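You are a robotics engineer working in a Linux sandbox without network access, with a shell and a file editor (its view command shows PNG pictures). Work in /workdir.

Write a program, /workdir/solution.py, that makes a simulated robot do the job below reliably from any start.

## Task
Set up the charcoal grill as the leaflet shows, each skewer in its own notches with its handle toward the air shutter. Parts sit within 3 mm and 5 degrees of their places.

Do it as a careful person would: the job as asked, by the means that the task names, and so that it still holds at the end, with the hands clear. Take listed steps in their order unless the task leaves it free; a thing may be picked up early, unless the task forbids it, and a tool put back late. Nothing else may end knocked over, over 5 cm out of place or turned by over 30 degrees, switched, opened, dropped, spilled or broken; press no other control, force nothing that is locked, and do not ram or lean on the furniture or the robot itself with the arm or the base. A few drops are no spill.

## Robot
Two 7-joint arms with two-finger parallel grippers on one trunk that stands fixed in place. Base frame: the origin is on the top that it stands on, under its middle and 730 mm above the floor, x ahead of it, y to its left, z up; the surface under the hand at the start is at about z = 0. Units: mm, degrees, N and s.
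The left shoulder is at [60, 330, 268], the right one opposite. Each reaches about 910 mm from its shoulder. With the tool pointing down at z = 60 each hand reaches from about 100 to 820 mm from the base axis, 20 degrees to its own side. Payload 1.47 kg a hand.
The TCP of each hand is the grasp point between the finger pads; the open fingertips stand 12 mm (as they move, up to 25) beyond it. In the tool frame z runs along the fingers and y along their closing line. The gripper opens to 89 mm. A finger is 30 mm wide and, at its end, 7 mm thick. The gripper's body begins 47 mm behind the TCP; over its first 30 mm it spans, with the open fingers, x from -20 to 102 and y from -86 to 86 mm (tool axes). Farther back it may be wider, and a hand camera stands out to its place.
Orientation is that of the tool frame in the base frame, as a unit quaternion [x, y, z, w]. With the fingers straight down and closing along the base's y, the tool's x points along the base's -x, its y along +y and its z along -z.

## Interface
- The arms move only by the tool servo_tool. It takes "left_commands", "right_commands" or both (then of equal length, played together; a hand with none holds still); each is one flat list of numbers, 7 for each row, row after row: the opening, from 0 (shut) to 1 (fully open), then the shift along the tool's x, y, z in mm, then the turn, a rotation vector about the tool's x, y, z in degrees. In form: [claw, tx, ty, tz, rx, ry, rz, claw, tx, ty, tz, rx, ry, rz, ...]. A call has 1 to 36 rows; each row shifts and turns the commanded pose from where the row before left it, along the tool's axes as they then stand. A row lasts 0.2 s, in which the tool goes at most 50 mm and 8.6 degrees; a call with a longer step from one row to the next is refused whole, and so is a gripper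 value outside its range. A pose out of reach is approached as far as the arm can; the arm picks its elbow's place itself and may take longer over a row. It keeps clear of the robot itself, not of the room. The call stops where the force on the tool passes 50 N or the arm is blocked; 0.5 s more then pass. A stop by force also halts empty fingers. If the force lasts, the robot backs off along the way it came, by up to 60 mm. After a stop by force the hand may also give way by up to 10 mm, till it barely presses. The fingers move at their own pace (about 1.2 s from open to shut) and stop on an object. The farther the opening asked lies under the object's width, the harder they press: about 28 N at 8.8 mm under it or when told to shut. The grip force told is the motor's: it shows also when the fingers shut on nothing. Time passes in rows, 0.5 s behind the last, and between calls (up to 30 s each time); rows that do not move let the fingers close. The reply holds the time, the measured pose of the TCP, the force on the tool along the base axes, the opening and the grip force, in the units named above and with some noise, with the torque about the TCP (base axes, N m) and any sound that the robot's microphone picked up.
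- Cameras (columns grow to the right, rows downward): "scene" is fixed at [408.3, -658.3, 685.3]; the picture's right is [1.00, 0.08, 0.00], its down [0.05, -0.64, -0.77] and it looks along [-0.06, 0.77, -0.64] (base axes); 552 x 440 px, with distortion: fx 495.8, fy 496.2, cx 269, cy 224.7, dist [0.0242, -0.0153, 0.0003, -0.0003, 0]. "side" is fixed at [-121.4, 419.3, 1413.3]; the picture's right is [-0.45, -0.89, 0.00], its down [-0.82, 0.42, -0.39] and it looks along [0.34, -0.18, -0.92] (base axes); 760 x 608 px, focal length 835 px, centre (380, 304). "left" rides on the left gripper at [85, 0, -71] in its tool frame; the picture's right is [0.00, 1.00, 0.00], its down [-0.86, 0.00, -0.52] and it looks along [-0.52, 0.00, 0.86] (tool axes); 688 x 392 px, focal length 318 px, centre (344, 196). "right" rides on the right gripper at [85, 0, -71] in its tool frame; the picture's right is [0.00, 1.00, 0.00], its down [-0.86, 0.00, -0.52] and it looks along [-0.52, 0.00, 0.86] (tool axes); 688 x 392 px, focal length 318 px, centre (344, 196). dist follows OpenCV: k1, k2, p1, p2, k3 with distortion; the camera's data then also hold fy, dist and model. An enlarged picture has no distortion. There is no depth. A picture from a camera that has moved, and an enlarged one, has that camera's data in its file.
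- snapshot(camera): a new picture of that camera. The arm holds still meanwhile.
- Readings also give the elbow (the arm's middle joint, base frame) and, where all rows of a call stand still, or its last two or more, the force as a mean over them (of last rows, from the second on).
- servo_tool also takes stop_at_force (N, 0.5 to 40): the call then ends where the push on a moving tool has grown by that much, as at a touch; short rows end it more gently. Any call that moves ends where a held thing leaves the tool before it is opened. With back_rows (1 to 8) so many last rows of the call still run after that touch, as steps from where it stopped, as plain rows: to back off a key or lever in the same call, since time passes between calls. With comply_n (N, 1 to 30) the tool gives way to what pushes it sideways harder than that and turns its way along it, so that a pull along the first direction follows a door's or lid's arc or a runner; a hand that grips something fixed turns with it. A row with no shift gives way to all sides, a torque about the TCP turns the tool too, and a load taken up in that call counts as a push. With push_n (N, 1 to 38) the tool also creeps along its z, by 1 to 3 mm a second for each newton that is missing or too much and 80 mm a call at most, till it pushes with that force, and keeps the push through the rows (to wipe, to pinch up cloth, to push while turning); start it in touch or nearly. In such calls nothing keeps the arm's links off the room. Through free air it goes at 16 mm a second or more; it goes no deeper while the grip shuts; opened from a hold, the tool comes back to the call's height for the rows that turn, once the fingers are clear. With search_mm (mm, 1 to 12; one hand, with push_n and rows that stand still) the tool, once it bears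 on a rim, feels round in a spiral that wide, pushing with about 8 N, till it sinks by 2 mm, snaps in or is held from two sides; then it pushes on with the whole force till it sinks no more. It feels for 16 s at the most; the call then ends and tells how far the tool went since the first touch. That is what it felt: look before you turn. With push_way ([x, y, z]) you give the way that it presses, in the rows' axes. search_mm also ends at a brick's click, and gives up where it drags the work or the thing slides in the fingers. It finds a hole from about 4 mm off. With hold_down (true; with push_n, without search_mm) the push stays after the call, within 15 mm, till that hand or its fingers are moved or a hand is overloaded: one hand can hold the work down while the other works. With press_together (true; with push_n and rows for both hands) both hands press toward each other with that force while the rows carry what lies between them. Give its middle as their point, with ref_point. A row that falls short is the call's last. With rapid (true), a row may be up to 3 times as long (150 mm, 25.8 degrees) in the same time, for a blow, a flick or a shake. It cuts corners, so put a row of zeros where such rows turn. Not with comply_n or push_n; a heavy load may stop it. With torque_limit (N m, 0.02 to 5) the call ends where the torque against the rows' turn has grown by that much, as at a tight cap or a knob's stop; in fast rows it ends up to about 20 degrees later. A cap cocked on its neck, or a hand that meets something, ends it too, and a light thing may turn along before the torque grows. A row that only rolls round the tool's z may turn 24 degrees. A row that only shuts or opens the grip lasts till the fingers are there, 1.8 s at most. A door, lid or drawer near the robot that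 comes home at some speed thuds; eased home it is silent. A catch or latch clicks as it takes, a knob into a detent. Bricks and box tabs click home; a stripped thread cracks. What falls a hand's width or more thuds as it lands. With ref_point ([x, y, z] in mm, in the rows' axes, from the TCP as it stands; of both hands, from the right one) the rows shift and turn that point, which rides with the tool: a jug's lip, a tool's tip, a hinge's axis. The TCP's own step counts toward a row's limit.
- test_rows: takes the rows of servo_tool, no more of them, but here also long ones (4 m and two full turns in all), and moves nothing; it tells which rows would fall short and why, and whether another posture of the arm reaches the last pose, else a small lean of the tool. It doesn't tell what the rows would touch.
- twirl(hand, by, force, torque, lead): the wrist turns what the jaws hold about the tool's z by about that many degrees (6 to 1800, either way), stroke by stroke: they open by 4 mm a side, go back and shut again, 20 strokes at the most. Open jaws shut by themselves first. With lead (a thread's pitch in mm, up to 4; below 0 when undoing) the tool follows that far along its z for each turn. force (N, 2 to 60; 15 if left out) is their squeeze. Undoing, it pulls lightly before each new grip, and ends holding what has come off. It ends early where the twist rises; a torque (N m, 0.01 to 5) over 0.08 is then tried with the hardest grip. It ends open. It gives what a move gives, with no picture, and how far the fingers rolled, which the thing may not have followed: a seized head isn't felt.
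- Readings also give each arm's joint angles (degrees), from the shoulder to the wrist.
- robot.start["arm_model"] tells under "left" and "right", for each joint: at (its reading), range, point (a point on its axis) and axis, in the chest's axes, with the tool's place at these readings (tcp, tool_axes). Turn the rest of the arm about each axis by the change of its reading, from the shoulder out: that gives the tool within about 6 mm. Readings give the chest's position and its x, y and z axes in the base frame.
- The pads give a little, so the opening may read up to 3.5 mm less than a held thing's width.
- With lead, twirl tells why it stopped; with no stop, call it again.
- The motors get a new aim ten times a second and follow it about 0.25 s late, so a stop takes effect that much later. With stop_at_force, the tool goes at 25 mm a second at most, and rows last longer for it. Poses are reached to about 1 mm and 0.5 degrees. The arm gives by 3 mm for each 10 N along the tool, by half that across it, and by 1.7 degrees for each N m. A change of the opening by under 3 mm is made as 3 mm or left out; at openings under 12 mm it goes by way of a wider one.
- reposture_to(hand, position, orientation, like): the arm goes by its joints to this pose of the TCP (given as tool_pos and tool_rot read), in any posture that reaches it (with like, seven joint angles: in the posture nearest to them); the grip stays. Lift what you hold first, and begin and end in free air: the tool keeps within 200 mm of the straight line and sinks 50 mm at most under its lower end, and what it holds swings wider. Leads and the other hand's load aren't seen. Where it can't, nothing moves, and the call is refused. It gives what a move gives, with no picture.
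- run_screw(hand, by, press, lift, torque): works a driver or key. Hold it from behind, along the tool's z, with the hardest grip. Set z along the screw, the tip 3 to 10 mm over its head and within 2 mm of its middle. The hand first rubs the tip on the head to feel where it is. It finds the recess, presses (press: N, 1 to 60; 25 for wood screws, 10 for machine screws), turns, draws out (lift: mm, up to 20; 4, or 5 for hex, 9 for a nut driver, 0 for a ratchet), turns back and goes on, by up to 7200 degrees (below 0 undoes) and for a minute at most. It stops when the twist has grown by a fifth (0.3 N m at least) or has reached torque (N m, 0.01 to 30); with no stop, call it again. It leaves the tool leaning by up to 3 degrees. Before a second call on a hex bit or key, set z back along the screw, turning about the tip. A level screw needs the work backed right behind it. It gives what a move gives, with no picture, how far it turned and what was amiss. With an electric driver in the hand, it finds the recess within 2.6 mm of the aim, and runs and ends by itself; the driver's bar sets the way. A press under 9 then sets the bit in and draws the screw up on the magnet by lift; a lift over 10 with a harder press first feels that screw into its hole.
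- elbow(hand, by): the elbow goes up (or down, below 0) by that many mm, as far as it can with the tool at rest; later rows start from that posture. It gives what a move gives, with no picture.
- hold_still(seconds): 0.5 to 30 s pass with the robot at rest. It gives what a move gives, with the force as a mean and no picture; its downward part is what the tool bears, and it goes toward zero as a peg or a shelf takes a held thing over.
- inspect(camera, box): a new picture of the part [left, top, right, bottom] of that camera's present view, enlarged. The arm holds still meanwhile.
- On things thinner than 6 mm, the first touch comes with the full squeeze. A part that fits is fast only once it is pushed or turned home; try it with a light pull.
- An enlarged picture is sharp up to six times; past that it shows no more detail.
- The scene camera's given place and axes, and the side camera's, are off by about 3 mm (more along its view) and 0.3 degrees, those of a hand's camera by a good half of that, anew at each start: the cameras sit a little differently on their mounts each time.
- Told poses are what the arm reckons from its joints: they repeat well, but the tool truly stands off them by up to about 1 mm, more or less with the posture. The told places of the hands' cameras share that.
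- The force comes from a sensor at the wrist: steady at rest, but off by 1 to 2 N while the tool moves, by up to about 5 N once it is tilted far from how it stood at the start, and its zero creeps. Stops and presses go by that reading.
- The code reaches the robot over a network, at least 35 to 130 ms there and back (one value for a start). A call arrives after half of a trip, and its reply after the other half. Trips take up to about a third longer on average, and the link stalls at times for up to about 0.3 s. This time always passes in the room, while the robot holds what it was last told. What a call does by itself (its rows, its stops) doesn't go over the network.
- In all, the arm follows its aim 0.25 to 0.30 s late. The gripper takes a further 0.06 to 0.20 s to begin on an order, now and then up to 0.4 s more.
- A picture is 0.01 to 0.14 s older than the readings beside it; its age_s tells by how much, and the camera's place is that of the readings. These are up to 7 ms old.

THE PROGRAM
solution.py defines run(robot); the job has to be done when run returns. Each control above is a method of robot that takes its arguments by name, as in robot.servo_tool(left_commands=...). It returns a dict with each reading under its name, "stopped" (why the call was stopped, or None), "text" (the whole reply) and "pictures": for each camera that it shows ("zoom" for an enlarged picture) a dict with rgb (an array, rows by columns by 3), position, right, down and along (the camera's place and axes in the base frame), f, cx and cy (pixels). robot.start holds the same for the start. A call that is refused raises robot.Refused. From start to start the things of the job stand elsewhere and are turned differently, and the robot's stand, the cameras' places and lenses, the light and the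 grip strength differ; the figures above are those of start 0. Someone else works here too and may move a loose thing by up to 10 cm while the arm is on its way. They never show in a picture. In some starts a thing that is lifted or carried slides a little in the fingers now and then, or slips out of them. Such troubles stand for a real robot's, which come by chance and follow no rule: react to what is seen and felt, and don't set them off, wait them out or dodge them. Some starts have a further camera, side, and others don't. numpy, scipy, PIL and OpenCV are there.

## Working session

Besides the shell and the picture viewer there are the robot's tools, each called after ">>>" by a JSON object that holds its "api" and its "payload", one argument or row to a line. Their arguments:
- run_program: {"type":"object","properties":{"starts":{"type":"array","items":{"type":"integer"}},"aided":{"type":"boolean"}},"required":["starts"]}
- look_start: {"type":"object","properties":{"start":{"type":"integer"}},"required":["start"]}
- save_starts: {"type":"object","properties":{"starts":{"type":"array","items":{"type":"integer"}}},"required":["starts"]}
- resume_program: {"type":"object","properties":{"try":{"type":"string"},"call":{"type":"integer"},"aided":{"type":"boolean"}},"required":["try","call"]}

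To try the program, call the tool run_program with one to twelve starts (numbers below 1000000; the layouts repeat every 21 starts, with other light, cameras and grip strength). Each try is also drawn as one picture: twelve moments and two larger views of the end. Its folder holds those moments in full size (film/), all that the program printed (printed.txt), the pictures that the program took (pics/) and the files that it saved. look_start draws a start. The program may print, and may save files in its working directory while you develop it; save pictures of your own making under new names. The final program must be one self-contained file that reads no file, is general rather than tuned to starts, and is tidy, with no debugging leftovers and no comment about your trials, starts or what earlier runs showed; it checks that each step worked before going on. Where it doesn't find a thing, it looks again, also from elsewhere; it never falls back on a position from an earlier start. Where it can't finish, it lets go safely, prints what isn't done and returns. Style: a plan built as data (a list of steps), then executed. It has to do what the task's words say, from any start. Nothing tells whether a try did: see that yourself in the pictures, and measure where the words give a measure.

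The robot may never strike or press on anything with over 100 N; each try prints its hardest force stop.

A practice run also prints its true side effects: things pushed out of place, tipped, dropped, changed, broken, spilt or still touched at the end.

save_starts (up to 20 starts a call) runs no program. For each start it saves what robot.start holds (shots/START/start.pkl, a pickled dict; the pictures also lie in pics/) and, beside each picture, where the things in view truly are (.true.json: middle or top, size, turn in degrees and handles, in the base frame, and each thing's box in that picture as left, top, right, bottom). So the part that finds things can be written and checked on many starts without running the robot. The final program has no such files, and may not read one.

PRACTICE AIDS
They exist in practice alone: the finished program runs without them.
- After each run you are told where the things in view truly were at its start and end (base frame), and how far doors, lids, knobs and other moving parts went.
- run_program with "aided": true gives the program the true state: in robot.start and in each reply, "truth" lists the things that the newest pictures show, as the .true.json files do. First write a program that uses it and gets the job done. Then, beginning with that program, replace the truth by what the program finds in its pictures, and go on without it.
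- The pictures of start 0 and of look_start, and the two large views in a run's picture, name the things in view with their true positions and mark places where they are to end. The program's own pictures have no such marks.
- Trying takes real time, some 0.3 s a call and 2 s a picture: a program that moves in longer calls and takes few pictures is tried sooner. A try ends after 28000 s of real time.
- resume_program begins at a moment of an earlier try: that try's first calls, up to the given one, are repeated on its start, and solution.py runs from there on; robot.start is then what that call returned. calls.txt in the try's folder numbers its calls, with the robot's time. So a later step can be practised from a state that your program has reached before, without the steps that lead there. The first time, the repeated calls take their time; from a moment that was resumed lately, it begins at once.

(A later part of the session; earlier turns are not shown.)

```bash
cd /workdir; cat src/d_search.py src/d_vision.py
```

```text
# ---------------------------------------------------------------- searching

SURE = 0.14         # a fit with less sureness than this is not trusted
FAINT = 0.07        # with less than this, a thing is not where it was expected


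def ranked(options):
    """Options that begin with their score, the best first."""
    return sorted(options, key=lambda option: -option[0])


class Chart:
    """What some pictures show of a region besides the known things, as maps from above at any height."""

    CELL, WAYS = 4, 12

    def __init__(self, pictures, low, high, known=()):
        self.pictures, self.known, self.low = pictures, known, np.array(low, float)
        xs, ys = (np.arange(a, b, self.CELL) for a, b in zip(low, high))
        self.grid = np.stack(np.meshgrid(xs, ys, [0.0], indexing='ij'), -1)[:, :, 0]
        self.seen, self.maps = {}, {}

    def weights(self, z):
        """How much each picture counts in each cell at this height."""
        if z not in self.seen:
            coarse = self.grid[1::3, 1::3] + z * Z
            screens = solids(thing for thing in self.known if thing.kind.tall)
            self.seen[z] = [p.sees(coarse.reshape(-1, 3), screens).reshape(coarse.shape[:2]) for p in self.pictures]
        seen = np.array([cv2.resize(np.float32(s), self.grid.shape[1::-1]) for s in self.seen[z]])
        return zip(self.pictures, seen / (seen.sum(0) + 0.4))

    @cached_property
    def strange_edges(self):
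        """For each picture, the edge pixels that belong to none of the known things."""
        strange = {}
        for picture in self.pictures:
            free = picture.without(self.known).novelty.T[tuple(picture.edge_pixels[0].T)] > 0.4
            strange[picture] = [values[free] for values in picture.edge_pixels]
        return strange

    def edges(self, z):
        """For each direction, the map of the edges that run that way."""
        if z not in self.maps:
            total = 0
            for picture, weight in self.weights(z):
                pixels, tangents, strengths = self.strange_edges[picture]
                points = picture.on_level(pixels, z)
                ways = picture.on_level(pixels + tangents, z) - points
                ways = np.rint(np.arctan2(ways[:, 1], ways[:, 0]) / np.pi * self.WAYS).astype(int) % self.WAYS
                cells = np.rint((points - self.low) / self.CELL).astype(int)
                inside = (cells >= 0).all(1) & (cells < weight.shape).all(1)
                layer = np.zeros((*weight.shape, self.WAYS), np.float32)
                np.maximum.at(layer, (*cells[inside].T, ways[inside]), strengths[inside])
                layer = np.maximum(layer, 0.7 * np.maximum(np.roll(layer, 1, 2), np.roll(layer, -1, 2)))
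                total = total + weight[..., None] * np.maximum(layer, 0.7 * cv2.dilate(layer, None))
            self.maps[z] = np.moveaxis(total - 0.5 * cv2.blur(total, (9, 9)), 2, 0).copy()
        return self.maps[z]

    def colour(self, z, index):
        """The map of a colour of the palette."""
        if (z, index) not in self.maps:
            points = self.grid + z * Z
            self.maps[z, index] = sum(weight * likeness(sample(p.colour, p.pixels(points)[0]), index) for p, weight in self.weights(z))
        return self.maps[z, index]

    def way(self, heading):
        return round(heading / 180 * self.WAYS) % self.WAYS

    def total(self, marks, yaw):
        """With a thing's origin in each cell and at this yaw, the mean of the maps under its marks."""
        rows, columns = self.grid.shape[:2]
        total, turn = np.zeros((rows, columns), np.float32), pose(z=yaw)[:2, :2] / self.CELL
        for point, way, colour in marks:
            i, j = np.rint(turn @ point[:2]).astype(int)
            z = 6 * round(point[2] / 6)
            if abs(i) < rows and abs(j) < columns:
                layer = self.colour(z, colour) if way is None else self.edges(z)[self.way(way + yaw)]
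                total[max(-i, 0):rows + min(-i, 0), max(-j, 0):columns + min(-j, 0)] += (
                    layer[max(i, 0):rows + min(i, 0), max(j, 0):columns + min(j, 0)])
        return total / max(len(marks), 1)

    def gaps(self, z, obstacles):
        """How far each cell at this height is from the obstacles."""
        coarse = self.grid[1::3, 1::3] + z * Z
        gaps = clearance(obstacles, coarse.reshape(-1, 1, 3), enough=100.0).reshape(coarse.shape[:2])
        return cv2.resize(gaps, self.grid.shape[1::-1])

    def scores(self, marks, yaw):
        """With a thing's origin in each cell and at this yaw, how well its edges and colours show."""
        edges, faces, beside = (self.total(some, yaw) for some in marks)
        return edges * np.sqrt(cv2.dilate(np.maximum(faces - 0.5 * beside, 0), None) + 0.02)

    def ground(self, i, j, yaw):
        return pose(self.grid[i, j], z=yaw)

    def candidates(self, kind, rest, allowed=True):
        """The best few ground poses in the allowed cells for a thing lying as rest, each with its score."""
        marks = top_view(kind.shape, rest)
        size = max(norm(point[:2]) for point, *_ in marks[0])
        period = 180 if len(kind.twins) > 1 and np.allclose(rest[:3, :3], np.eye(3)) else 360
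        peaks, found = [], []
        for yaw in np.linspace(0, period, int(period * np.clip(size / 400, 1 / 6, 1 / 2.5)), endpoint=False):
            score = self.scores(marks, yaw) * allowed
            for _ in range(4):
                i, j = np.unravel_index(score.argmax(), score.shape)
                peaks.append((score[i, j], self.ground(i, j, yaw), yaw))
                score[max(i - 5, 0):i + 6, max(j - 5, 0):j + 6] = -1
        for score, T, yaw in ranked(peaks):
            if len(found) < 8 and all(norm((T - U)[:3, 3]) > 22 or 30 < (yaw - turn) % period < period - 30 for _, U, turn in found):
                found.append((score, T, yaw))
        return [(score, T) for score, T, _ in found if score > 0]


class Heap(Chart):
    """A chart for a thing that has fallen onto the known things, and lies as it would settle on them."""

    def __init__(self, pictures, low, high, known, kind):
        super().__init__(pictures, low, high, known)
        self.margin = int(2 * kind.radius / self.CELL)
        heights = np.zeros(np.add(self.grid.shape[:2], 2 * self.margin), np.int16)
        for thing in known:
            points = apply(thing.pose, surface_points(thing.kind.shape.boxes, self.CELL))
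            cells = np.rint((points[:, :2] - self.low) / self.CELL).astype(int) + self.margin
            inside = (cells >= 0).all(1) & (cells < heights.shape).all(1)
            np.maximum.at(heights, tuple(cells[inside].T), points[inside, 2].astype(np.int16))
        self.kind, self.heights, self.stacks, self.steep = kind, heights, {}, False
        self.under = self.cells = self.planes = None    # the thing's underside; where it is off the table, and its slopes and height there

    def stack(self, way, colour):
        """The maps of a colour, or of the edges that run one way, at all heights."""
        if (way, colour) not in self.stacks:
            self.stacks[way, colour] = np.array([self.colour(z, colour) if way is None else self.edges(z)[way] for z in range(0, 180, 6)])
        return self.stacks[way, colour]

    def total(self, marks, yaw):
        total, turn = np.zeros(self.grid.shape[:2], np.float32), pose(z=yaw)[:2, :2] / self.CELL
        found, planes = np.zeros(len(self.cells[0]), np.float32), self.planes[self.cells]
        for point, way, colour in marks:
            stack = self.stack(None if way is None else self.way(way + yaw), colour)
            levels = np.rint((planes @ [*point[:2], 1] + point[2]) / 6).astype(int)
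            cells = np.add(self.cells, np.rint(turn @ point[:2]).astype(int)[:, None])
            found += stack.take(np.ravel_multi_index((levels, *cells), stack.shape, 'clip'))
        total[self.cells] = found / max(len(marks), 1)
        return total

    def settled(self, below):
        """The cells in which the thing lies on something, with its slopes and height there."""
        cells = np.nonzero((below.max(0) > 5) & (below.max(0) < 150))
        below = below[(slice(None), *cells)]
        slopes = np.array(list(itertools.product(*[np.arange(-int(reach / 15), int(reach / 15) + 1) * 8 / reach
                                                   for reach in np.abs(self.under[:, :2]).max(0)])))
        lifts = np.array([(below - (self.under @ [*slope, 1]).astype(np.int16)[:, None]).max(0) for slope in slopes])
        best = (lifts + 10 * norm(slopes, axis=1)[:, None]).argmin(0)
        return cells, np.c_[slopes[best], lifts[best, np.arange(len(best))]]

    def propped(self, below):
        """Likewise for a thing that stands on its lowest edge, against something higher."""
        feet = below[self.under[:, 2] < self.under[:, 2].min() + 6].min(0)
        cells = np.nonzero((feet < 120) & (cv2.dilate(below.max(0), np.ones((5, 5))) > feet + 12))
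        return cells, np.outer(feet[cells], Z)

    def scores(self, marks, yaw):
        rows, columns = self.grid.shape[:2]
        corners = np.rint(self.under[:, :2] @ pose(z=-yaw)[:2, :2] / self.CELL).astype(int) + self.margin
        below = np.array([self.heights[i:i + rows, j:j + columns] for i, j in corners])
        self.cells, planes = self.propped(below) if self.steep else self.settled(below)
        self.planes = np.zeros((rows, columns, 3))
        self.planes[self.cells] = planes
        return super().scores(marks, yaw)

    def ground(self, i, j, yaw):
        along, across, lift = self.planes[i, j]
        return pose(self.grid[i, j] + lift * Z, math.degrees(math.atan(across)), -math.degrees(math.atan(along)), yaw)

    def likeliest(self, rests):
        """The best few ways for the thing to lie as one of the rests, each as score, ground pose and rest."""
        options = []
        for rest in rests:
            points = apply(rest, surface_points(self.kind.shape.boxes, 3))
            points = points[np.argsort(points[:, 2])]
            spacing = math.sqrt(np.ptp(points[:, :2], axis=0).prod() / 70)
            self.under = points[np.unique(points[:, :2] // spacing, axis=0, return_index=True)[1]]
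            self.steep = self.kind.tilt(rest) > 30
            options += [(score, ground, rest) for score, ground in self.candidates(self.kind, rest)]
        return ranked(options)[:8]


def top_view(shape, T):
    """What to look for from above, as (point, heading, colour): the edges, the faces, and spots just beside the shape."""
    def some(rows, count):
        return np.random.default_rng(0).permutation(np.flatnonzero(rows))[:count]

    eye = apply(inv(T), T[:3, 3] + 2000 * Z)
    points, sides, shows = shape.outline(eye)
    points, sides, ways = apply(T, points), sides @ T[:3, :3].T, shape.edges[:, 3:6] @ T[:3, :3].T
    shows &= np.abs(ways[:, 2]) < 0.6
    beside = points + 7 * sides
    outside = shows & ~hidden_by(shape.boxes, apply(inv(T), beside - 300 * Z), eye, 3)
    colour = np.bincount(shape.face_colours).argmax()
    return ([(points[i], heading(ways[i]), None) for i in some(shows, 50)],
            [(apply(T, shape.faces[i]), None, shape.face_colours[i]) for i in some(shape.facing(eye), 25)],
            [(beside[i], None, colour) for i in some(outside, 15)])


def has_room(kind, T, others, slack=4):
    """Whether a thing can lie like that: on something, not inside anything, and not in the place of one of its kind."""
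    points = apply(T, kind.shape.faces)[None]
    bearers, alike = (solids(filter(test, others)) for test in (lambda o: o.kind is not LEAFLET, lambda o: o.kind is kind))
    return (clearance([TABLE], points)[0] > -4 and clearance(solids(others), points)[0] > -slack
            and clearance([TABLE, *bearers], points)[0] < 13
            and clearance(alike, points.mean(1, keepdims=True))[0] > 5 and clearance(alike, points)[0] > -2)


def measure(shape, T, pictures, spread, others, about=None):
    """Fits a thing's shape to the pictures. Returns its pose, how sure that is and how much of it shows (both 0 to 1)."""
    T, strength, count = fit(shape, T, pictures, spread, solids(others), about)
    tint, share = colour_match(shape, T, pictures, solids(others))
    if DEBUG: DEBUG.append((strength, count, tint, share, T))  #D
    return T, strength * count / (count + 15) * math.sqrt(tint), share


def wobble(kind, rest, fallen):
    """How far a thing that lies about as rest may be tilted about x and y, degrees."""
    loose = np.degrees(3 / np.abs(apply(rest, kind.shape.points)[:, 1::-1]).max(0))
    return np.where([fallen, fallen and not kind.round], np.maximum(loose, kind.wobble), kind.wobble)


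def find(kind, pictures, low, high, others, supports=(), fallen=False):
    """The poses in a region in which a thing fits the pictures, each after its sureness; the best first.

    It lies on the table or on a support; if it has fallen, on any side and on anything, or it leans on something."""
    def possible(options):
        return [option for option in ranked(options) if has_room(kind, option[1] @ option[2], others, 8 if fallen else 4)]

    def measured(ground, rest):
        spread = np.r_[2.5, 2.5, 2.5 if kind.grasps else 0.5, wobble(kind, rest, fallen), 1.5] * (1.4 if fallen else 1)
        T, sureness, share = measure(kind.shape, ground @ rest, pictures, spread, others, ground @ pose(apply(rest, kind.shape.middle) * Z))
        return sureness * min(share / 0.6 if fallen else 1, 1), T @ inv(rest), rest

    def refined(options):
        found = [measured(ground, rest) for score, ground, rest in options if score > 0.55 * max(option[0] for option in options)]
        for _, ground, rest in possible(found)[:2 + fallen] + ranked(found)[:2 * fallen]:
            found.append(measured(slid(kind.shape, ground @ rest, pictures, solids(others), 35) @ inv(rest), rest))
        for _, ground, rest in possible(found)[:len(kind.twins) == 1]:
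            found.append(measured(ground @ HALF_TURN, rest))
        return [(sureness, ground @ rest) for sureness, ground, rest in possible(found)]

    flat = []
    for level in {0}.union(*(thing.kind.levels for thing in supports)):
        under = [thing for thing in supports if level in thing.kind.levels]
        chart = Chart(pictures, low, high, [thing for thing in others if thing not in under])
        allowed = (chart.gaps(level + 3, solids(chart.known)) > 0) & (chart.gaps(level, solids(under) or [TABLE]) < 40)
        flat += [(score, raised(ground, level), rest) for rest in kind.rests + kind.spills * fallen if allowed.any()
                 for score, ground in chart.candidates(kind, raised(rest, level), allowed)]
    if not fallen:
        return refined(possible(flat)[:8])
    heap = Heap(pictures, low, high, others, kind)
    found = refined(possible(flat)[:8] + heap.likeliest(kind.sides))
    return found if found and found[0][0] > 1.5 * SURE else ranked(found + refined(heap.likeliest(kind.leans)))


def table_colour(pictures):
    grid = np.stack(np.meshgrid(np.arange(100, 700, 10), np.arange(-400, 520, 10), [0]), -1).reshape(-1, 3)
    return np.median(np.vstack([sample(p.colour, p.pixels(grid[p.sees(grid)])[0][None])[0]
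                                for p in pictures]), 0)


def table_ends(pictures):
    """The y of the table's right and left end; it is 1.3 m long."""
    chart = Chart(pictures, (150, -1000), (700, 1100))
    ys = chart.grid[0, :, 1]
    shown = sum(weight for _, weight in chart.weights(0)).sum(0)
    covered = np.cumsum(np.clip(chart.colour(0, 0).sum(0) - 0.2 * shown - 1, -10, 10))
    lengths = ys - ys[:, None]
    gains = np.where((lengths > 0) & (lengths < 1320), covered - covered[:, None], -np.inf)
    return ys[list(np.unravel_index(gains.argmax(), gains.shape))]


def camera_mount(pictures):
    """Where a camera sits on its tool, from the open fingers in its pictures."""
    start, views = pose(-CAMERA[:3, 3]), [copy.copy(picture) for picture in pictures]
    for picture in views:
        picture.tool, picture.fingers = start, picture.fingers[:0]
    return inv(fit(finger_shape(), start, views, (1.3, 1.3, 1.3, 0.15, 0.15, 0.15), about=AS_IS)[0]) @ start @ CAMERA


# ---------------------------------------------------------------- pictures

class Picture:
    """A hand camera's picture, with the tool's pose and what of the gripper is in the way."""

    def __init__(self, shot, tool, opening, mount):
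        rgb = shot['rgb'].astype(np.float32)
        self.tool, self.mount = tool, mount
        self.novelty = np.ones(rgb.shape[:2], np.float32)       # how much an edge counts in each pixel
        self.fingers = finger_boxes(opening) + [0, 0, 0, 2, 2, 2, 0]
        self.f, self.centre = shot['f'], np.array([shot['cx'], shot['cy']]) - 0.5
        self.size = np.array(rgb.shape[1::-1])
        tone = cv2.GaussianBlur(np.sqrt(255 * rgb), (0, 0), 0.7)
        self.tone = 2 * tone - tone.mean(-1, keepdims=True)
        logs = np.log(cv2.GaussianBlur(rgb, (0, 0), 0.7) + 4)
        self.colour = np.dstack([logs.mean(-1), logs[..., 0] - logs[..., 1], logs[..., 1] - logs[..., 2]])

    def balance(self, table):
        """Makes the colours relative to the table's, whose brightness follows the camera's exposure."""
        self.colour -= table
        some = self.colour[::4, ::4].reshape(-1, 3)
        some = some[(np.abs(some) < [0.6, 0.035, 0.035]).all(1), 0]
        self.colour[..., 0] -= np.percentile(np.r_[some, np.zeros(500)], 60)

    @property
    def pose(self):
        return self.tool @ self.mount

    def pixels(self, points):
        """Where points of the base frame fall in the picture, and how far ahead of the camera they are."""
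        local = apply(inv(self.pose), points)
        depth = np.maximum(local[..., 2], 1)
        return local[..., :2] / depth[..., None] * self.f + self.centre, depth

    def on_level(self, pixels, z):
        """The x and y at which the sight lines through the pixels reach a height."""
        rays = np.c_[(pixels - self.centre) / self.f, np.ones(len(pixels))] @ self.pose[:3, :3].T
        return self.pose[:2, 3] + rays[:, :2] * (z - self.pose[2, 3]) / np.minimum(rays[:, 2:], -0.01)

    @cached_property
    def edge_pixels(self):
        """The pixels on edges, with the edges' directions and strengths."""
        dx, dy = (cv2.Sobel(self.tone, -1, *order) / 4 for order in ((1, 0), (0, 1)))
        xx, yy, xy = ((a * b).sum(-1) for a, b in ((dx, dx), (dy, dy), (dx, dy)))
        slope, turn = np.sqrt(xx + yy), np.arctan2(2 * xy, xx - yy) / 2
        pixels, normals = np.dstack(np.meshgrid(*map(np.arange, self.size))), np.dstack([np.cos(turn), np.sin(turn)])
        crest = (slope > 8) & (slope >= sample(slope, pixels + normals)) & (slope > sample(slope, pixels - normals))
        return pixels[crest], normals[crest][:, ::-1] * [1, -1], (slope[crest] - 5) / (slope[crest] + 15)

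    def without(self, things):
        """A copy in which the edges of the things count little."""
        rest, blank = copy.copy(self), np.ones(self.novelty.shape, np.uint8)
        for thing in things:
            points, _, shows = thing.kind.shape.outline(apply(inv(thing.pose), self.pose[:3, 3]))
            points = apply(thing.pose, points[shows])
            columns, rows = np.rint(self.pixels(points[self.sees(points)])[0]).astype(int).T
            blank[rows, columns] = 0
        rest.novelty = np.clip(cv2.distanceTransform(blank, cv2.DIST_L2, 3) / 2 - 0.5, 0.3, 1)
        return rest

    def overlooks(self, point):
        """Whether a point is in the picture, near and seen steeply enough for judging what is there."""
        sight = self.pose[:3, 3] - point
        return self.sees(point[None])[0] and norm(sight) < 650 and sight[2] > 0.7 * norm(sight)

    def sees(self, points, screens=()):
        """Which of the points are in the picture, hidden neither by the fingers nor by the screens (poses and boxes)."""
        pixels, depth = self.pixels(points)
        seen = (depth > 25) & (pixels > 3).all(1) & (pixels < self.size - 4).all(1)
        for T, boxes in [(self.tool, self.fingers), *screens]:
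            back = inv(T)
            seen[seen] = ~hidden_by(boxes, apply(back, points[seen]), apply(back, self.pose[:3, 3]))
        return seen


def sample(image, pixels):
    pixels = pixels.astype(np.float32)
    return cv2.remap(image, pixels[..., 0], pixels[..., 1], cv2.INTER_LINEAR, borderMode=cv2.BORDER_REPLICATE)


class Traces:
    """What a picture shows across each visible edge sample of a shape, up to reach mm to either side."""

    def __init__(self, picture, shape, T, screens, reach, most=2000, across=None):
        eye = picture.pose[:3, 3]
        points, sides, shows = shape.outline(apply(inv(T), eye))
        points, sides, along = apply(T, points), sides @ T[:3, :3].T, shape.edges[:, 3:6] @ T[:3, :3].T
        shows &= np.abs((unit(points - eye) * along).sum(1)) < 0.97
        if across is not None:
            shows &= np.abs(along @ across) < 0.8
        shows[shows] = picture.sees(points[shows], screens)
        self.index = np.flatnonzero(shows)[::1 + shows.sum() // most]
        self.points, self.sides = points[self.index], sides[self.index]
        self.slack = 0.05 * shape.edges[self.index, 12]         # rounded outlines are less exact
        if len(self.index) == 0:
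            return
        pixels = picture.pixels(self.points)[0]
        tangents = unit(picture.pixels(self.points + 0.1 * along[self.index])[0] - pixels)
        normals = tangents[:, ::-1] * [1, -1]
        gain = ((picture.pixels(self.points + 0.1 * self.sides)[0] - pixels) * normals).sum(1) * 10
        normals *= np.sign(gain)[:, None]
        self.pixels, self.normals, self.step = pixels, normals, 0.5 / np.abs(gain)      # mm per half pixel
        self.half = int(reach / np.median(self.step)) + 4
        steps = np.arange(-self.half - 3, self.half + 4) / 2
        lines = pixels[:, None] + steps[:, None] * normals[:, None]
        back, middle, ahead = (sample(picture.tone, lines + shift * tangents[:, None]) for shift in (-1.5, 0, 1.5))
        tone, drift = (back + middle + ahead) / 3, (ahead - back) / 3
        slope, slant = norm(tone[:, 4:] - tone[:, :-4], axis=-1), norm(drift[:, 4:] + drift[:, 2:-2] + drift[:, :-4], axis=-1)
        before, here, after = slope[:, :-2], slope[:, 1:-1], slope[:, 2:]
        inside = likeness(sample(picture.colour, lines[:, :-6]), shape.colours[self.index, None])
        square = np.sqrt(np.maximum(here ** 2 - 0.8 * slant[:, 1:-1] ** 2, 0))      # an edge that runs another way does not count
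        strength = np.maximum(square - 3, 0) / (here + 10) * (0.3 + 0.7 * inside) * sample(picture.novelty, lines[:, 3:-3])
        self.peaks = np.where((here >= before) & (here > after), strength, 0)
        fine = (before - after) / (2 * np.minimum(before - 2 * here + after, -1e-6))
        self.offsets = (np.arange(-self.half, self.half + 1) + np.clip(fine, -0.5, 0.5)) * self.step[:, None]

    def rates(self, about):
        """How far each sample moves outward, in mm, for each mm and degree that the shape moves in the frame about."""
        sides = self.sides @ about[:3, :3]
        return np.c_[sides, np.radians(np.cross(apply(inv(about), self.points), sides))]

    def support(self, shifts, tolerance):
        """For each column of shifts (mm), the sum of the edge strengths found that near to the samples."""
        ramp = np.arange(self.peaks.shape[1]) * (self.step / (tolerance + 3 * self.step))[:, None]
        field = np.maximum(np.maximum.accumulate(self.peaks + ramp, 1) - ramp,
                           np.maximum.accumulate((self.peaks - ramp)[:, ::-1], 1)[:, ::-1] + ramp)
        columns = np.clip(shifts / self.step[:, None] + (self.half + 0.5), 0, 2 * self.half).astype(int)
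        return np.take_along_axis(field, columns, 1).sum(0)

    def nearest(self, tolerance):
        """For each sample, how far out the best edge near it lies, how strong that is, and its weight in a fit."""
        width = (tolerance + self.slack + 2 * self.step)[:, None]
        votes = self.peaks / (1 + (self.offsets / width) ** 2) ** 2
        rows, best = np.arange(len(votes)), votes.argmax(1)
        return self.offsets[rows, best], votes[rows, best], votes[rows, best] / (1 + (4 * self.step) ** 2)


def fit(shape, T, pictures, spread, screens=(), about=None):
    """Moves a shape from T onto its edges in the pictures. spread holds the likely error in the frame about.

    Returns the pose, the strength of its edges all round (0 to 1) and how many edge samples were in view."""
    about = pose(T[:3, 3]) if about is None else about
    spread, moved, random = np.array(spread, float), np.zeros(6), np.random.default_rng(0)
    levers = np.median(norm(np.cross(apply(inv(about) @ T, shape.edges[:, :3])[:, None], np.eye(3)), axis=-1), 0)
    doubt = max(*spread[:3], *np.radians(spread[3:]) * levers)

    def placed():
        return about @ nudge(moved) @ inv(about) @ T

    def traces(reach, most):
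        found = [Traces(p, shape, placed(), screens, reach, most) for p in pictures]
        return [t for t in found if len(t.index)]

    for scale in (1.0, 0.3) if doubt > 2.5 else (1.0,):
        found = traces(3 * doubt * scale, 60 + 400 // len(pictures))
        count, best = sum(len(t.index) for t in found), np.zeros(6)
        for share in (scale, scale / 2, scale / 4) if count else ():
            tries = best + np.vstack([np.zeros(6), random.normal(size=(700, 6)) * spread * share])
            score = sum(t.support(t.rates(about) @ tries.T, doubt * share) for t in found) / count
            best = tries[np.argmax(score - 0.003 * (((moved + tries) / spread) ** 2).sum(1))]
        moved += best
    for tolerance in (1.0, 0.6, 0.4, 0.4):
        found = traces(2.0, 2000)
        if not found:
            return T, 0.0, 0
        rates = np.vstack([t.rates(about) for t in found])
        errors, votes, weights = np.hstack([t.nearest(tolerance) for t in found])
        normal = rates.T @ (weights[:, None] * rates) + np.diag(spread ** -2)
        moved += np.linalg.solve(normal, rates.T @ (weights * errors) - moved / spread ** 2)
    sectors = shape.sectors[np.concatenate([t.index for t in found])]
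    counts = np.bincount(sectors)
    strengths = np.bincount(sectors, votes) / np.maximum(counts, 1)
    return placed(), math.exp(np.average(np.log(strengths + 0.02), weights=counts / (counts + 8))), len(votes)


def slid(shape, T, pictures, screens, reach):
    """Slides a shape lengthwise, by up to reach mm, to where the edges across it fit best."""
    way = T[:3, np.ptp(shape.points, axis=0).argmax()]
    shifts = np.arange(-reach, reach + 0.1, 0.5)
    found = [Traces(p, shape, T, screens, reach, across=way) for p in pictures]
    score = sum(t.support(np.outer(t.sides @ way, shifts), 0.7) for t in found if len(t.index)) + 1e-3
    return pose(way * shifts[np.argmax(score * (1 - 0.1 * np.abs(shifts) / reach))]) @ T


def colour_match(shape, T, pictures, screens):
    """How well the shape's faces have their colours in the pictures (0 to 1), and the most of them that one shows.

    Those that look up count most, as the others lie in shade or mirror the table."""
    points, weights = apply(T, shape.faces), 0.2 + shape.facing(apply(inv(T), T[:3, 3] + 2000 * Z))
    total, weight, most = 0, 0.2, 0
    for picture in pictures:
        facing = shape.facing(apply(inv(T), picture.pose[:3, 3]))
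        seen = np.flatnonzero(facing)[picture.sees(points[facing], screens)]
        if len(seen):
            colours = sample(picture.colour, picture.pixels(points[seen])[0][None])[0]
            total, weight = total + weights[seen] @ likeness(colours, shape.face_colours[seen]), weight + weights[seen].sum()
            most = max(most, len(seen) / facing.sum())
    return total / weight, most
```

```bash
cd /workdir; cat src/a_geometry.py src/b_shapes.py src/c_things.py
```

```text
import copy
import itertools
import math
from collections import Counter
from contextlib import suppress
from dataclasses import dataclass, replace
from functools import cached_property, lru_cache

import cv2
import numpy as np
from numpy.linalg import inv, norm
from scipy.spatial.transform import Rotation


# ---------------------------------------------------------------- geometry (mm, degrees; poses are 4 x 4)

def unit(v):
    v = np.asarray(v, float)
    return v / np.maximum(norm(v, axis=-1, keepdims=True), 1e-9)


def pose(at=(0, 0, 0), x=0.0, y=0.0, z=0.0):
    """The pose at a point, turned about the fixed x, y and z axes in that order."""
    T = np.eye(4)
    T[:3, :3] = Rotation.from_euler('xyz', [x, y, z], degrees=True).as_matrix()
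    T[:3, 3] = at
    return T


X, Y, Z = np.eye(3)
AS_IS, HALF_TURN = pose(), pose(z=180)


def frame(at, *axes):
    """The pose at a point whose axes are nearest to the three given ones."""
    u, _, vt = np.linalg.svd(np.column_stack(axes))
    T = np.eye(4)
    T[:3, :3], T[:3, 3] = u @ vt, at
    return T


def nudge(step):
    """The pose made of a shift and a rotation vector in degrees."""
    T = np.eye(4)
    T[:3, :3], T[:3, 3] = Rotation.from_rotvec(step[3:], degrees=True).as_matrix(), step[:3]
    return T


def offset(A, B):
    """The shift and rotation vector that lead from A to B, in A's axes."""
    D = inv(A) @ B
    return np.r_[D[:3, 3], Rotation.from_matrix(D[:3, :3]).as_rotvec(degrees=True)]


def raised(T, by):
    return pose((0, 0, by)) @ T


def apply(T, points):
    return np.asarray(points, float) @ np.swapaxes(T[..., :3, :3], -1, -2) + (T[:3, 3] if T.ndim == 2 else T[:, None, :3, 3])


def heading(v):
    return math.degrees(math.atan2(v[1], v[0]))


def box(x, y, z, bevel=0.0):
    """A box from its three ranges; a single number is a range to both sides of zero."""
    ranges = np.array([(-r, r) if np.isscalar(r) else sorted(r) for r in (x, y, z)], float)
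    return np.r_[ranges.mean(1), np.ptp(ranges, axis=1) / 2, bevel]


def mirrored(b, axes):
    """A box together with its mirror images along the named axes."""
    signs = itertools.product(*[(1, -1) if a in axes else (1,) for a in 'xyz'])
    return [np.r_[b[:3] * s, b[3:]] for s in signs]


def distance_to(boxes, points):
    """Signed distance from each point to the nearest of the boxes."""
    q = np.abs(points[..., None, :] - boxes[:, :3]) - boxes[:, 3:6]
    return (norm(np.maximum(q, 0), axis=-1) + np.minimum(q.max(-1), 0)).min(-1)


def hidden_by(boxes, points, eye, grow=0.0):
    """Which of the points the boxes hide from the eye."""
    ray = (eye - points)[:, None, :]
    ray = np.where(np.abs(ray) < 1e-6, 1e-6, ray)
    middle, half = (boxes[:, :3] - points[:, None, :]) / ray, (boxes[:, 3:6] + grow) / np.abs(ray)
    return (np.maximum((middle - half).max(-1), 0) < np.minimum((middle + half).min(-1), 1)).any(-1)


def surface_points(boxes, spacing):
    points = []
    for b in boxes:
        grid = np.stack(np.meshgrid(*[np.linspace(-1, 1, int(2 * h / spacing) + 2) for h in b[3:6]]), -1).reshape(-1, 3)
        points.append(b[:3] + b[3:6] * grid[np.abs(grid).max(1) > 0.999])
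    return np.vstack(points)


def clearance(obstacles, points, radii=0.0, enough=40.0):
    """For each row of points, how far they all stay from the obstacles, each a pose and its boxes."""
    radii = np.broadcast_to(radii, points.shape[:2])
    middles = points.mean(1)
    spans = (norm(points - middles[:, None], axis=-1) + radii).max(1)
    least = np.full(len(points), enough)
    for T, boxes in obstacles:
        low, high = (boxes[:, :3] - boxes[:, 3:6]).min(0), (boxes[:, :3] + boxes[:, 3:6]).max(0)
        bounds, back = np.r_[(low + high) / 2, (high - low) / 2][None], inv(T)
        rows = np.flatnonzero(distance_to(bounds, apply(back, middles)) - spans < least)
        if len(rows):
            local = apply(back, points[rows])
            gaps = distance_to(bounds, local) - radii[rows]
            near = gaps < least[rows, None]
            gaps[near] = distance_to(boxes, local[near]) - radii[rows][near]
            least[rows] = np.minimum(least[rows], gaps.min(1))
    return least


def ball_gaps(points, radii, balls, sizes):
    """For each row of points, how far they all stay from the balls."""
    return ((norm(points[:, :, None] - balls, axis=-1) - sizes).min(2) - radii).min(1)


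# ---------------------------------------------------------------- shapes

# Brightness, red over green and green over blue, as logarithms relative to the table: mean and spread.
COLOURS = {
    'table': ((0.0, 0.0, 0.0), (0.5, 0.04, 0.04)),
    'clay': ((-0.2, 0.16, 0.28), (0.9, 0.06, 0.11)),
    'umber': ((-1.2, 0.19, 0.2), (0.6, 0.09, 0.13)),
    'wood': ((-0.25, 0.39, 0.43), (0.6, 0.08, 0.1)),
    'white': ((0.55, 0.06, 0.06), (0.3, 0.05, 0.06)),
    'steel': ((0.0, 0.07, 0.09), (0.8, 0.04, 0.05)),
    'polished': ((0.35, 0.04, 0.04), (0.7, 0.05, 0.08)),
    'iron': ((-1.3, 0.02, -0.01), (0.6, 0.1, 0.1)),
    'coal': ((-0.95, 0.04, 0.0), (0.45, 0.06, 0.07)),
    'rubber': ((-1.0, 0.06, 0.07), (0.5, 0.1, 0.1)),
    'bamboo': ((0.3, 0.15, 0.28), (0.5, 0.07, 0.12)),
    'chicken': ((-0.25, 0.5, 0.66), (0.6, 0.1, 0.16)),
    'leek': ((0.35, 0.0, 0.31), (0.5, 0.06, 0.1)),
    'pepper': ((-0.55, -0.5, 0.86), (0.8, 0.16, 0.3)),
    'meat': ((-0.8, 0.52, 0.39), (0.6, 0.1, 0.13)),
}
PALETTE = np.array(list(COLOURS.values()), np.float32)
STEEL, GLINT = list(COLOURS).index('steel'), np.array([(0.6, 0.01, -0.02), (0.25, 0.03, 0.035)], np.float32)
ROUND = 2.5     # an edge with a larger radius shows only as a silhouette


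def likeness(colours, kind):
    """How well colours match the palette's entry, from 0 to 1. Steel may also glint."""
    def mismatch(entry):
        return (((colours - entry[..., 0, :]) / entry[..., 1, :]) ** 2).sum(-1)

    least = mismatch(PALETTE[kind])
    if np.any(kind == STEEL):
        least = np.where(kind == STEEL, np.minimum(least, mismatch(GLINT)), least)
    return 1 / (1 + least / 4) ** 2


def edge(start, end, normals, radius=0.0, spacing=3.0):
    """Samples along an edge between two faces: centre of its rounding, direction, both normals, radius."""
    length = norm(end - start)
    count = max(1, int(length / spacing)) if length > 2 else 0
    inset = radius * (normals[0] + normals[1]) / (1 + normals[0] @ normals[1])
    rows = np.tile(np.r_[start - inset, unit(end - start), normals[0], normals[1], radius], (count, 1))
    rows[:, :3] += (np.arange(count)[:, None] + 0.5) / max(count, 1) * (end - start)
    return rows


def prism(corners, y, radius=0.0):
    """The edges of a polygon in the x-z plane (corners anticlockwise) drawn out over the range y."""
    corners = np.array([(x, 0, z) for x, z in corners], float)
    ends = np.array([(0, y[0], 0), (0, y[1], 0)], float)
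    sides = unit(np.roll(corners, -1, 0) - corners)
    normals = np.cross((0, 1, 0), sides)
    rows = []
    for i, corner in enumerate(corners):
        if normals[i - 1] @ sides[i] < 0:
            rows.append(edge(corner + ends[0], corner + ends[1], (normals[i - 1], normals[i]), radius))
        for end, way in zip(ends, (-1, 1)):
            rows.append(edge(corner + end, corners[(i + 1) % len(corners)] + end, (normals[i], np.array([0, way, 0])), radius))
    return np.vstack(rows)


def box_edges(b):
    """The edges of a box; a well-rounded one is given by its outline from above."""
    (x0, y0, z0), (x1, y1, z1) = b[:3] - b[3:6], b[:3] + b[3:6]
    if b[6] < ROUND:
        return prism([(x0, z0), (x1, z0), (x1, z1), (x0, z1)], (y0, y1), b[6])
    turns, up = np.radians(np.arange(5, 360, 10)), np.array([0, 0, 1])
    out = np.c_[np.cos(turns), np.sin(turns), 0 * turns]
    return np.c_[b[:3] + np.sign(out) * (b[3:6] - b[6]), np.cross(up, out), unit(0.2 * out + up), unit(0.2 * out - up),
                 np.full(len(out), b[6])]


class Shape:
    """A rigid thing made of pieces: a colour, its boxes and, where those are too coarse, its true edges."""

    def __init__(self, *pieces, bulk=()):
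        kinds = [list(COLOURS).index(piece[0]) for piece in pieces]
        self.boxes = np.array([b for piece in pieces for b in piece[1]] + list(bulk))
        self.cores = self.boxes - 0.43 * self.boxes[:, 6:] * [0, 0, 0, 1, 1, 1, 0]
        self.points = surface_points(self.cores, 12)
        owners = np.repeat(kinds, [len(piece[1]) for piece in pieces])
        inner = self.cores[:len(owners)] - [0, 0, 0, 1.2, 1.2, 1.2, 0]
        faces = surface_points(inner, 2 + np.ptp(self.points, axis=0).max() / 50)
        self.faces = np.random.default_rng(0).permutation(faces)[:300]
        self.middle = self.faces.mean(0)
        self.face_colours = owners[np.argmin([distance_to(b[None], self.faces) for b in inner], 0)]
        edges = [np.vstack(given or [self.without_seams(box_edges(b)) for b in solid]) for _, solid, *given in pieces]
        self.edges, self.colours = np.vstack(edges), np.repeat(kinds, [len(e) for e in edges])
        low, size = self.edges[:, :3].min(0), np.ptp(self.edges[:, :3], axis=0) + 1e-6
        flat = ((self.edges[:, :3] - low) / size - 0.5)[:, np.argsort(size)[1:]]
        crosswise = np.abs(self.edges[:, 3 + size.argmax()]) < 0.8
        self.sectors = np.rint(np.arctan2(*flat.T) / np.pi * 4).astype(int) % 8 + 8 * crosswise + 16 * self.colours

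    def without_seams(self, edges):
        """Leaves out the edges that lie inside the thing or where two of its boxes join flush."""
        centres, _, n1, n2, radius = np.split(edges, [3, 6, 9, 12], 1)
        a, b, c = (distance_to(self.boxes, centres + (radius + 0.6) * way) < 0 for way in (n1 - n2, n2 - n1, n1 + n2))
        return edges[(radius[:, 0] > ROUND) | ~((a ^ b) & ~c | a & b)]

    def facing(self, eye):
        """Which of the face samples the eye sees."""
        return ~hidden_by(self.cores, self.faces + 2.5 * unit(eye - self.faces), eye)

    def outline(self, eye):
        """Each edge sample as the eye sees it: its point, the way out of the body, and whether it shows."""
        centres, along, n1, n2, radius = np.split(self.edges, [3, 6, 9, 12], 1)
        sight = eye - centres
        f1, f2 = (sight * n1).sum(1) > 0, (sight * n2).sum(1) > 0
        side = unit(np.cross(along, sight))
        side *= np.sign((side * (n1 + n2)).sum(1, keepdims=True))
        out = np.where((f1 ^ f2)[:, None], side, unit(n1 + n2))
        points = centres + radius * out
        shows = (f1 ^ f2) | f1 & (radius[:, 0] < ROUND)
        shows[shows] = ~hidden_by(self.cores, points[shows] + 0.1 * out[shows], eye)
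        return points, side, shows


# ---------------------------------------------------------------- the things of the job

def front_panel(x0, x1, z0, z1):
    """The edges of a label or an opening on the grill's front wall."""
    corners = np.array([(x0, -67.8, z0), (x1, -67.8, z0), (x1, -67.8, z1), (x0, -67.8, z1)])
    return np.vstack([edge(corners[i - 1], corners[i], (-Y, out)) for i, out in enumerate((-X, -Z, X, Z))])


def grill_shape():
    walls = mirrored(box(135, (49.4, 67.5), (14, 112.2), 1.5), 'y') + mirrored(box((116.8, 135), 52, (14, 112.2), 1.5), 'x')
    ledges = mirrored(box((102.7, 119), 52, (35, 66), 1.5), 'x')
    brackets = [b for x, y in (((108, 126), (51, 55.1)), ((108, 126), (62, 66.1)), ((126, 131.5), (51, 66.1)))
                for b in mirrored(box(x, y, (112.2, 122.6), 1), 'xy')]
    guides = mirrored(box((23.8, 37.1), (-76.2, -72.5), (14, 62), 1), 'x') + mirrored(box((32.8, 37.1), (-72.5, -67.5), (14, 62), 1), 'x')
    return Shape(('clay', walls + ledges + [box(119, 52, (14, 35))]), ('umber', [box(150, (-90, 82), (3, 14), 1.5)]),
                 ('steel', brackets + guides), ('iron', [], front_panel(-21, 21, 37.8, 59.2)),
                 ('white', [], front_panel(58, 118, 41.3, 92.3), front_panel(-118, -58, 41.3, 92.3)))


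def grate_shape():
    slits = [edge(np.array([x + 2.6 * side, y0, 6]), np.array([x + 2.6 * side, y1, 6]), (Z, -side * X), spacing=15)
             for x in np.linspace(-106.8, 106.8, 20) for side in (1, -1) for y0, y1 in ((-40, -22), (-10, 10), (22, 40))
             if abs(x) > 10]
    return Shape(('iron', [box(114.8, 47.4, (0, 6), 0.8), box(7, 8, (6, 32), 1)] + mirrored(box(109, (16, 20), (6, 11), 0.8), 'y')),
                 ('iron', [], *slits))


def rail_shape():
    notch = ((6.4, 24), (2.6, 20), (2.6, 16), (-2.6, 16), (-2.6, 20), (-6.4, 24))
    corners = [(-125, 0), (125, 0), (125, 24), *((at + x, z) for at in (65, 0, -65) for x, z in notch), (-125, 24)]
    teeth = mirrored(box((5, 60), 3, (16, 24), 0.4), 'x') + mirrored(box((70, 125), 3, (16, 24), 0.4), 'x')
    return Shape(('steel', teeth + [box(125, 3, (0, 16), 0.4)], prism(corners, (-3, 3), 0.4)))


def charcoal_shape():
    turns = np.radians(np.arange(22.5, 360, 45))
    return Shape(('coal', [box(13, 42, 13, 9)], prism(14.07 * np.c_[np.cos(turns), np.sin(turns)], (-42.2, 42.2), 3)),
                 bulk=[box(8, 40.5, 8)])


def skewer_shape(food, middles, radius, half_length, *between):
    pieces = [box(radius, (y - half_length, y + half_length), radius, min(radius, half_length) - 0.3) for y in middles]
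    return Shape((food, pieces), ('bamboo', [box(1.7, (-100, 72), 1.7, 0.6)]), *between, bulk=[box(6, 40, 6)])


def leaflet_shape():
    """The leaflet's board; only its lower part is looked for."""
    foot, rise = 210 * X, 180 * Y
    edges = edge(-foot, foot, (Z, -Y)), edge(foot, foot + rise, (Z, X)), edge(-foot, rise - foot, (Z, -X))
    return Shape(('white', [box(210, (0, 180), (-3, 0))], *edges), bulk=[box(209.5, (1, 300), (-58, -0.5))])


def slotted_shape(length, height, floor, lands):
    width = lands[-1][1]
    return Shape(('wood', [box(length, y, (floor, height), 0.8) for y in lands] + [box(length, width, (0, floor), 0.8)]),
                 bulk=[box(length - 1, width - 1, (-30, 1))])


@dataclass(eq=False)
class Grasp:
    tool: np.ndarray                # the tool's pose in the thing's frame
    width: float                    # of the thing between the fingers
    cost: float
    shut: float = 0.0               # the opening that is asked to hold it
    successors: tuple = ()          # the grasps by which the other hand has to take it over

    @property
    def opening(self):
        return min(self.width + 11, FULL_OPENING) if self.width else 0.0


def grasps(tips, closings, width, cost=0.0, rolls=(0,), tilts=(0, 15, -15, 30, -30), axis=0.0, **more):
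    """Grasps from above with the fingertips at a point.

    They are tilted about the closing line without reaching deeper, and rolled about a level axis at the given height."""
    return [Grasp(frame((*tips[:2], axis), np.cross(Z, closing), closing, -Z) @ pose(x=roll)
                  @ pose((axis - tips[2] - 14 * math.sin(math.radians(abs(tilt)))) * Z, y=tilt) @ pose(-fingertip(width) * Z),
                  width, cost + (tilt / 25) ** 2, **more)
            for closing in closings for roll in rolls for tilt in tilts]


def when_lying(rest, holds):
    """Grasps that were laid out over a thing lying as rest, in the thing's own frame."""
    return [replace(grasp, tool=inv(rest) @ grasp.tool) for grasp in holds]


def pinches(point, turn, thickness):
    """Grasps by the faces at a point of a flat thing's rim, which is on top once the thing is turned so far about y."""
    holds = grasps((0, 0, -12), [Y, -Y], thickness, ASIDE, tilts=(0, 25, -25)) + grasps((0, 0, -6), [Y, -Y], thickness, ASIDE + 6, tilts=(0,))
    return when_lying(pose(y=turn) @ inv(pose(point)), holds)


@dataclass(eq=False)
class Kind:
    shape: Shape
    rests: tuple = (AS_IS,)         # how it may lie on a flat surface
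    twins: tuple = (AS_IS,)         # poses in which it looks and works the same
    wobble: tuple = (0.1, 0.1)      # likely tilt about x and y of that surface, degrees
    levels: tuple = ()              # heights at which other things may lie on it
    grasps: tuple = ()
    spills: tuple = ()              # how else it may lie after a fall
    round: bool = False             # it looks the same however it has rolled about y
    play: float = 2.0               # how far it is likely to turn between the fingers, degrees

    @property
    def sides(self):
        return self.rests[:1] + self.spills

    @cached_property
    def leans(self):
        """How it may stand against something, steeply tilted from its flattest side."""
        leans, side = [], self.sides[-1]
        for axis, way in itertools.product((0,) if self.round else (0, 1), (1, -1)):
            length = np.ptp(apply(side, self.shape.points)[:, 1 - axis])
            for tilt in np.arange(38, 91 if self.round else 160, np.clip(1100 / length, 12, 20)):
                T = pose((0, 0, 0), *np.roll((way * tilt, 0), axis)) @ side
                if all(norm(T[2, :3] - (U @ twin)[2, :3]) > 0.15 for U in (*self.sides, *leans) for twin in self.twins):
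                    leans.append(self.grounded(T))
        return leans

    def tilt(self, T):
        """By how many degrees a pose is off lying on the nearest side."""
        return math.degrees(math.acos(min(max(T[2, :3] @ (side @ twin)[2, :3] for side in self.sides for twin in self.twins), 1)))

    def grounded(self, T):
        """The pose, turned as T, in which the thing touches the ground and has its middle over the origin."""
        return pose(-np.r_[apply(T, self.shape.middle)[:2], apply(T, self.shape.points)[:, 2].min()]) @ T

    @property
    def tall(self):
        return np.ptp(self.shape.points, axis=0).min() > 45

    @property
    def radius(self):
        return norm(self.shape.points, axis=1).max()


@dataclass(eq=False)
class Thing:
    name: str
    kind: Kind
    pose: np.ndarray                # where it was last seen
    seated: bool = False            # it has been put into the grill
    fallen: bool = False            # it may lie on any side, and on anything

    @property
    def middle(self):
        return apply(self.pose, self.kind.shape.middle)


def solids(things):
    """The things as obstacles and screens."""
    return [(thing.pose, thing.kind.shape.cores) for thing in things]


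def skewer_kind(shape, holds):
    return Kind(shape, tuple(pose((0, 0, 13), x=tilt) for tilt in (0, 10, -10)), wobble=(3, 0.01), grasps=holds, round=True)


def stick_grasps():
    """A firm skewer is held by its bare stick: best by the handle, with the camera over the food."""
    holds = grasps((0, -82, -6), [X], 3.4) + grasps((0, -92, -6), [X], 3.4, 2)
    for y in (-85, -66, 64):
        holds += grasps((0, y, -6), [X, -X], 3.4, ASIDE) + grasps((0, y, -4), [X, -X], 3.4, ASIDE + 2, (25, -25))
    return holds


def soft_grasps():
    """Soft meat is crushed wherever the skewer is pinched hard, so two balls are held with about 1 N."""
    return [g for y in (-15, 15) for z, cost, rolls in ((-7, 0, [0]), (-6, ASIDE, [12, -12]), (-3, ASIDE + 2, [22, -22]))
            for g in grasps((0, y, z), [X, -X], 25, cost, rolls, shut=23)]


def charcoal_grasps():
    """A stick is held round its middle. Beside a wall it is taken aslant or by its ends."""
    holds = grasps((0, 0, -5), [X, -X], 26) + grasps((0, 0, -3), [X, -X], 27, ASIDE, (15, -15, 25, -25, 38, -38))
    for x, (z, cost) in itertools.product((0, 6, -6), ((-5, 5), (2, 8))):
        holds += grasps((x, 0, z), [Y, -Y], 84, ASIDE + cost)
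    return holds


def shutter_kind():
    """The shutter is held by its side edges: best from behind and so high up that its foot can enter the guides.

    One that lies on its back is taken by its knob and passed to the other hand."""
    knob_down, knob_up = pose((0, 44, 1.4), x=72.8), pose((0, -46, 1.5), x=-90)
    behind = tuple(Grasp(frame(corner, -Y, -X, -Z) @ pose(y=lean) @ pose((15.5, 0, -fingertip(64))), 64, ((lean - 44) / 7) ** 2)
                   for lean, corner in ((42, (0, -3, 68)), (50, (0, -5.5, 66)), (58, (0, -9, 65))))
    holds = [*behind, *when_lying(knob_up, grasps((0, 35, 12), [X, -X], 14, tilts=(0,), successors=behind)),
             *when_lying(knob_up, grasps((0, 35, 10), [X, -X, Y, -Y], 14, ASIDE))]
    for y, z, cost, rolls in ((-36, 10, 0, [0]), (-15, 5, 0, [0]), (5, 3.5, 0, [0]), (22, 3, 2, [0]), (-25, 11, 3, [10, -10])):
        holds += when_lying(knob_down, grasps((0, y, z), [X, -X], 64, ASIDE + cost, rolls, axis=21))
    for x, z, turn in ((24, 92, 0), (-24, 92, 0), (0, 0, 180), (-32, 40, 90), (32, 40, -90)):
        holds += pinches((x, 0, z), turn, 3)
    return Kind(Shape(('polished', [box(32, 1.5, (0, 92), 0.4)]), ('meat', [box(7, (-24.5, -1.5), (74, 88), 1.5)])),
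                (knob_down,), wobble=(1, 1), grasps=holds, spills=(knob_up,), play=0.5)


def rail_kind():
    """A rail is held by its faces. One that lies flat is taken by its edges and passed to the other hand."""
    flat = pose((0, -12, 3), x=-90)
    holds = [g for x in (0, 30, -30) for g in grasps((x, 0, 12), [Y, -Y], 6, abs(x) / 20)]
    for z, cost in ((1.3, 0), (2.5, 6), (3.7, 12)):
        for way in (1, -1):
            successors = tuple(grasps((-45 * way, 0, 10), [way * Y], 6, tilts=(0, -15)))
            holds += when_lying(flat, grasps((42 * way, 0, z), [-way * Y], 24, cost, tilts=(0,), successors=successors))
        for x in (0, 30, -30, 85, -85):
            holds += when_lying(flat, grasps((x, 0, z), [Y, -Y], 24, ASIDE + cost + abs(x) / 10, tilts=(0,)))
    for x, (z, turn) in itertools.product((30, -30, 100, -100), ((24, 0), (0, 180))):
        holds += pinches((x, 0, z), turn, 6)
    return Kind(rail_shape(), twins=BOTH_WAYS, wobble=(0.5, 0.2), grasps=holds, spills=(flat,))


ASIDE = 20      # the cost of a grasp that serves only to lay a thing out in the open
BOTH_WAYS = (AS_IS, HALF_TURN)
GRILL = Kind(grill_shape())
LEAFLET = Kind(leaflet_shape(), (pose((0, 0, 5), x=60),))
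HOLDER = Kind(slotted_shape(125, 17, 8, ((-45, -27.6), (-20.4, 20.4), (27.6, 45))), twins=BOTH_WAYS, levels=(8.5,))
STAND = Kind(slotted_shape(40, 40, 10, ((-35, -2.3), (2.3, 35))), twins=BOTH_WAYS)
PLATE = Kind(Shape(('white', [box(105, 70, (0, 9), 2)]), bulk=[box(102, 67, (-30, 1))]), twins=BOTH_WAYS, levels=(8.5,))
SHUTTER = shutter_kind()
GRATE = Kind(grate_shape(), twins=BOTH_WAYS, wobble=(0.5, 0.3),
             grasps=grasps((0, 0, 13), [X, -X], 14) + grasps((0, 0, 15), [Y, -Y], 16, cost=0.5))
CHARCOAL = Kind(charcoal_shape(), (pose((0, 0, 13)),), BOTH_WAYS, (1, 0.01), grasps=charcoal_grasps(), round=True)
RAIL = rail_kind()
LEEK = ('leek', mirrored(box(11, (10.5, 24.5), 7, 6.5), 'y'), np.zeros((0, 13)))
CHICKEN = skewer_kind(skewer_shape('chicken', (-35.2, 0, 35.2), 13.1, 10.6, LEEK), stick_grasps())
PEPPER = skewer_kind(skewer_shape('pepper', (-33.8, -11.3, 11.3, 33.8), 13, 11.5), stick_grasps())
MEATBALL = skewer_kind(skewer_shape('meat', (-30.2, 0, 30.2), 12.3, 14.2), soft_grasps())
```

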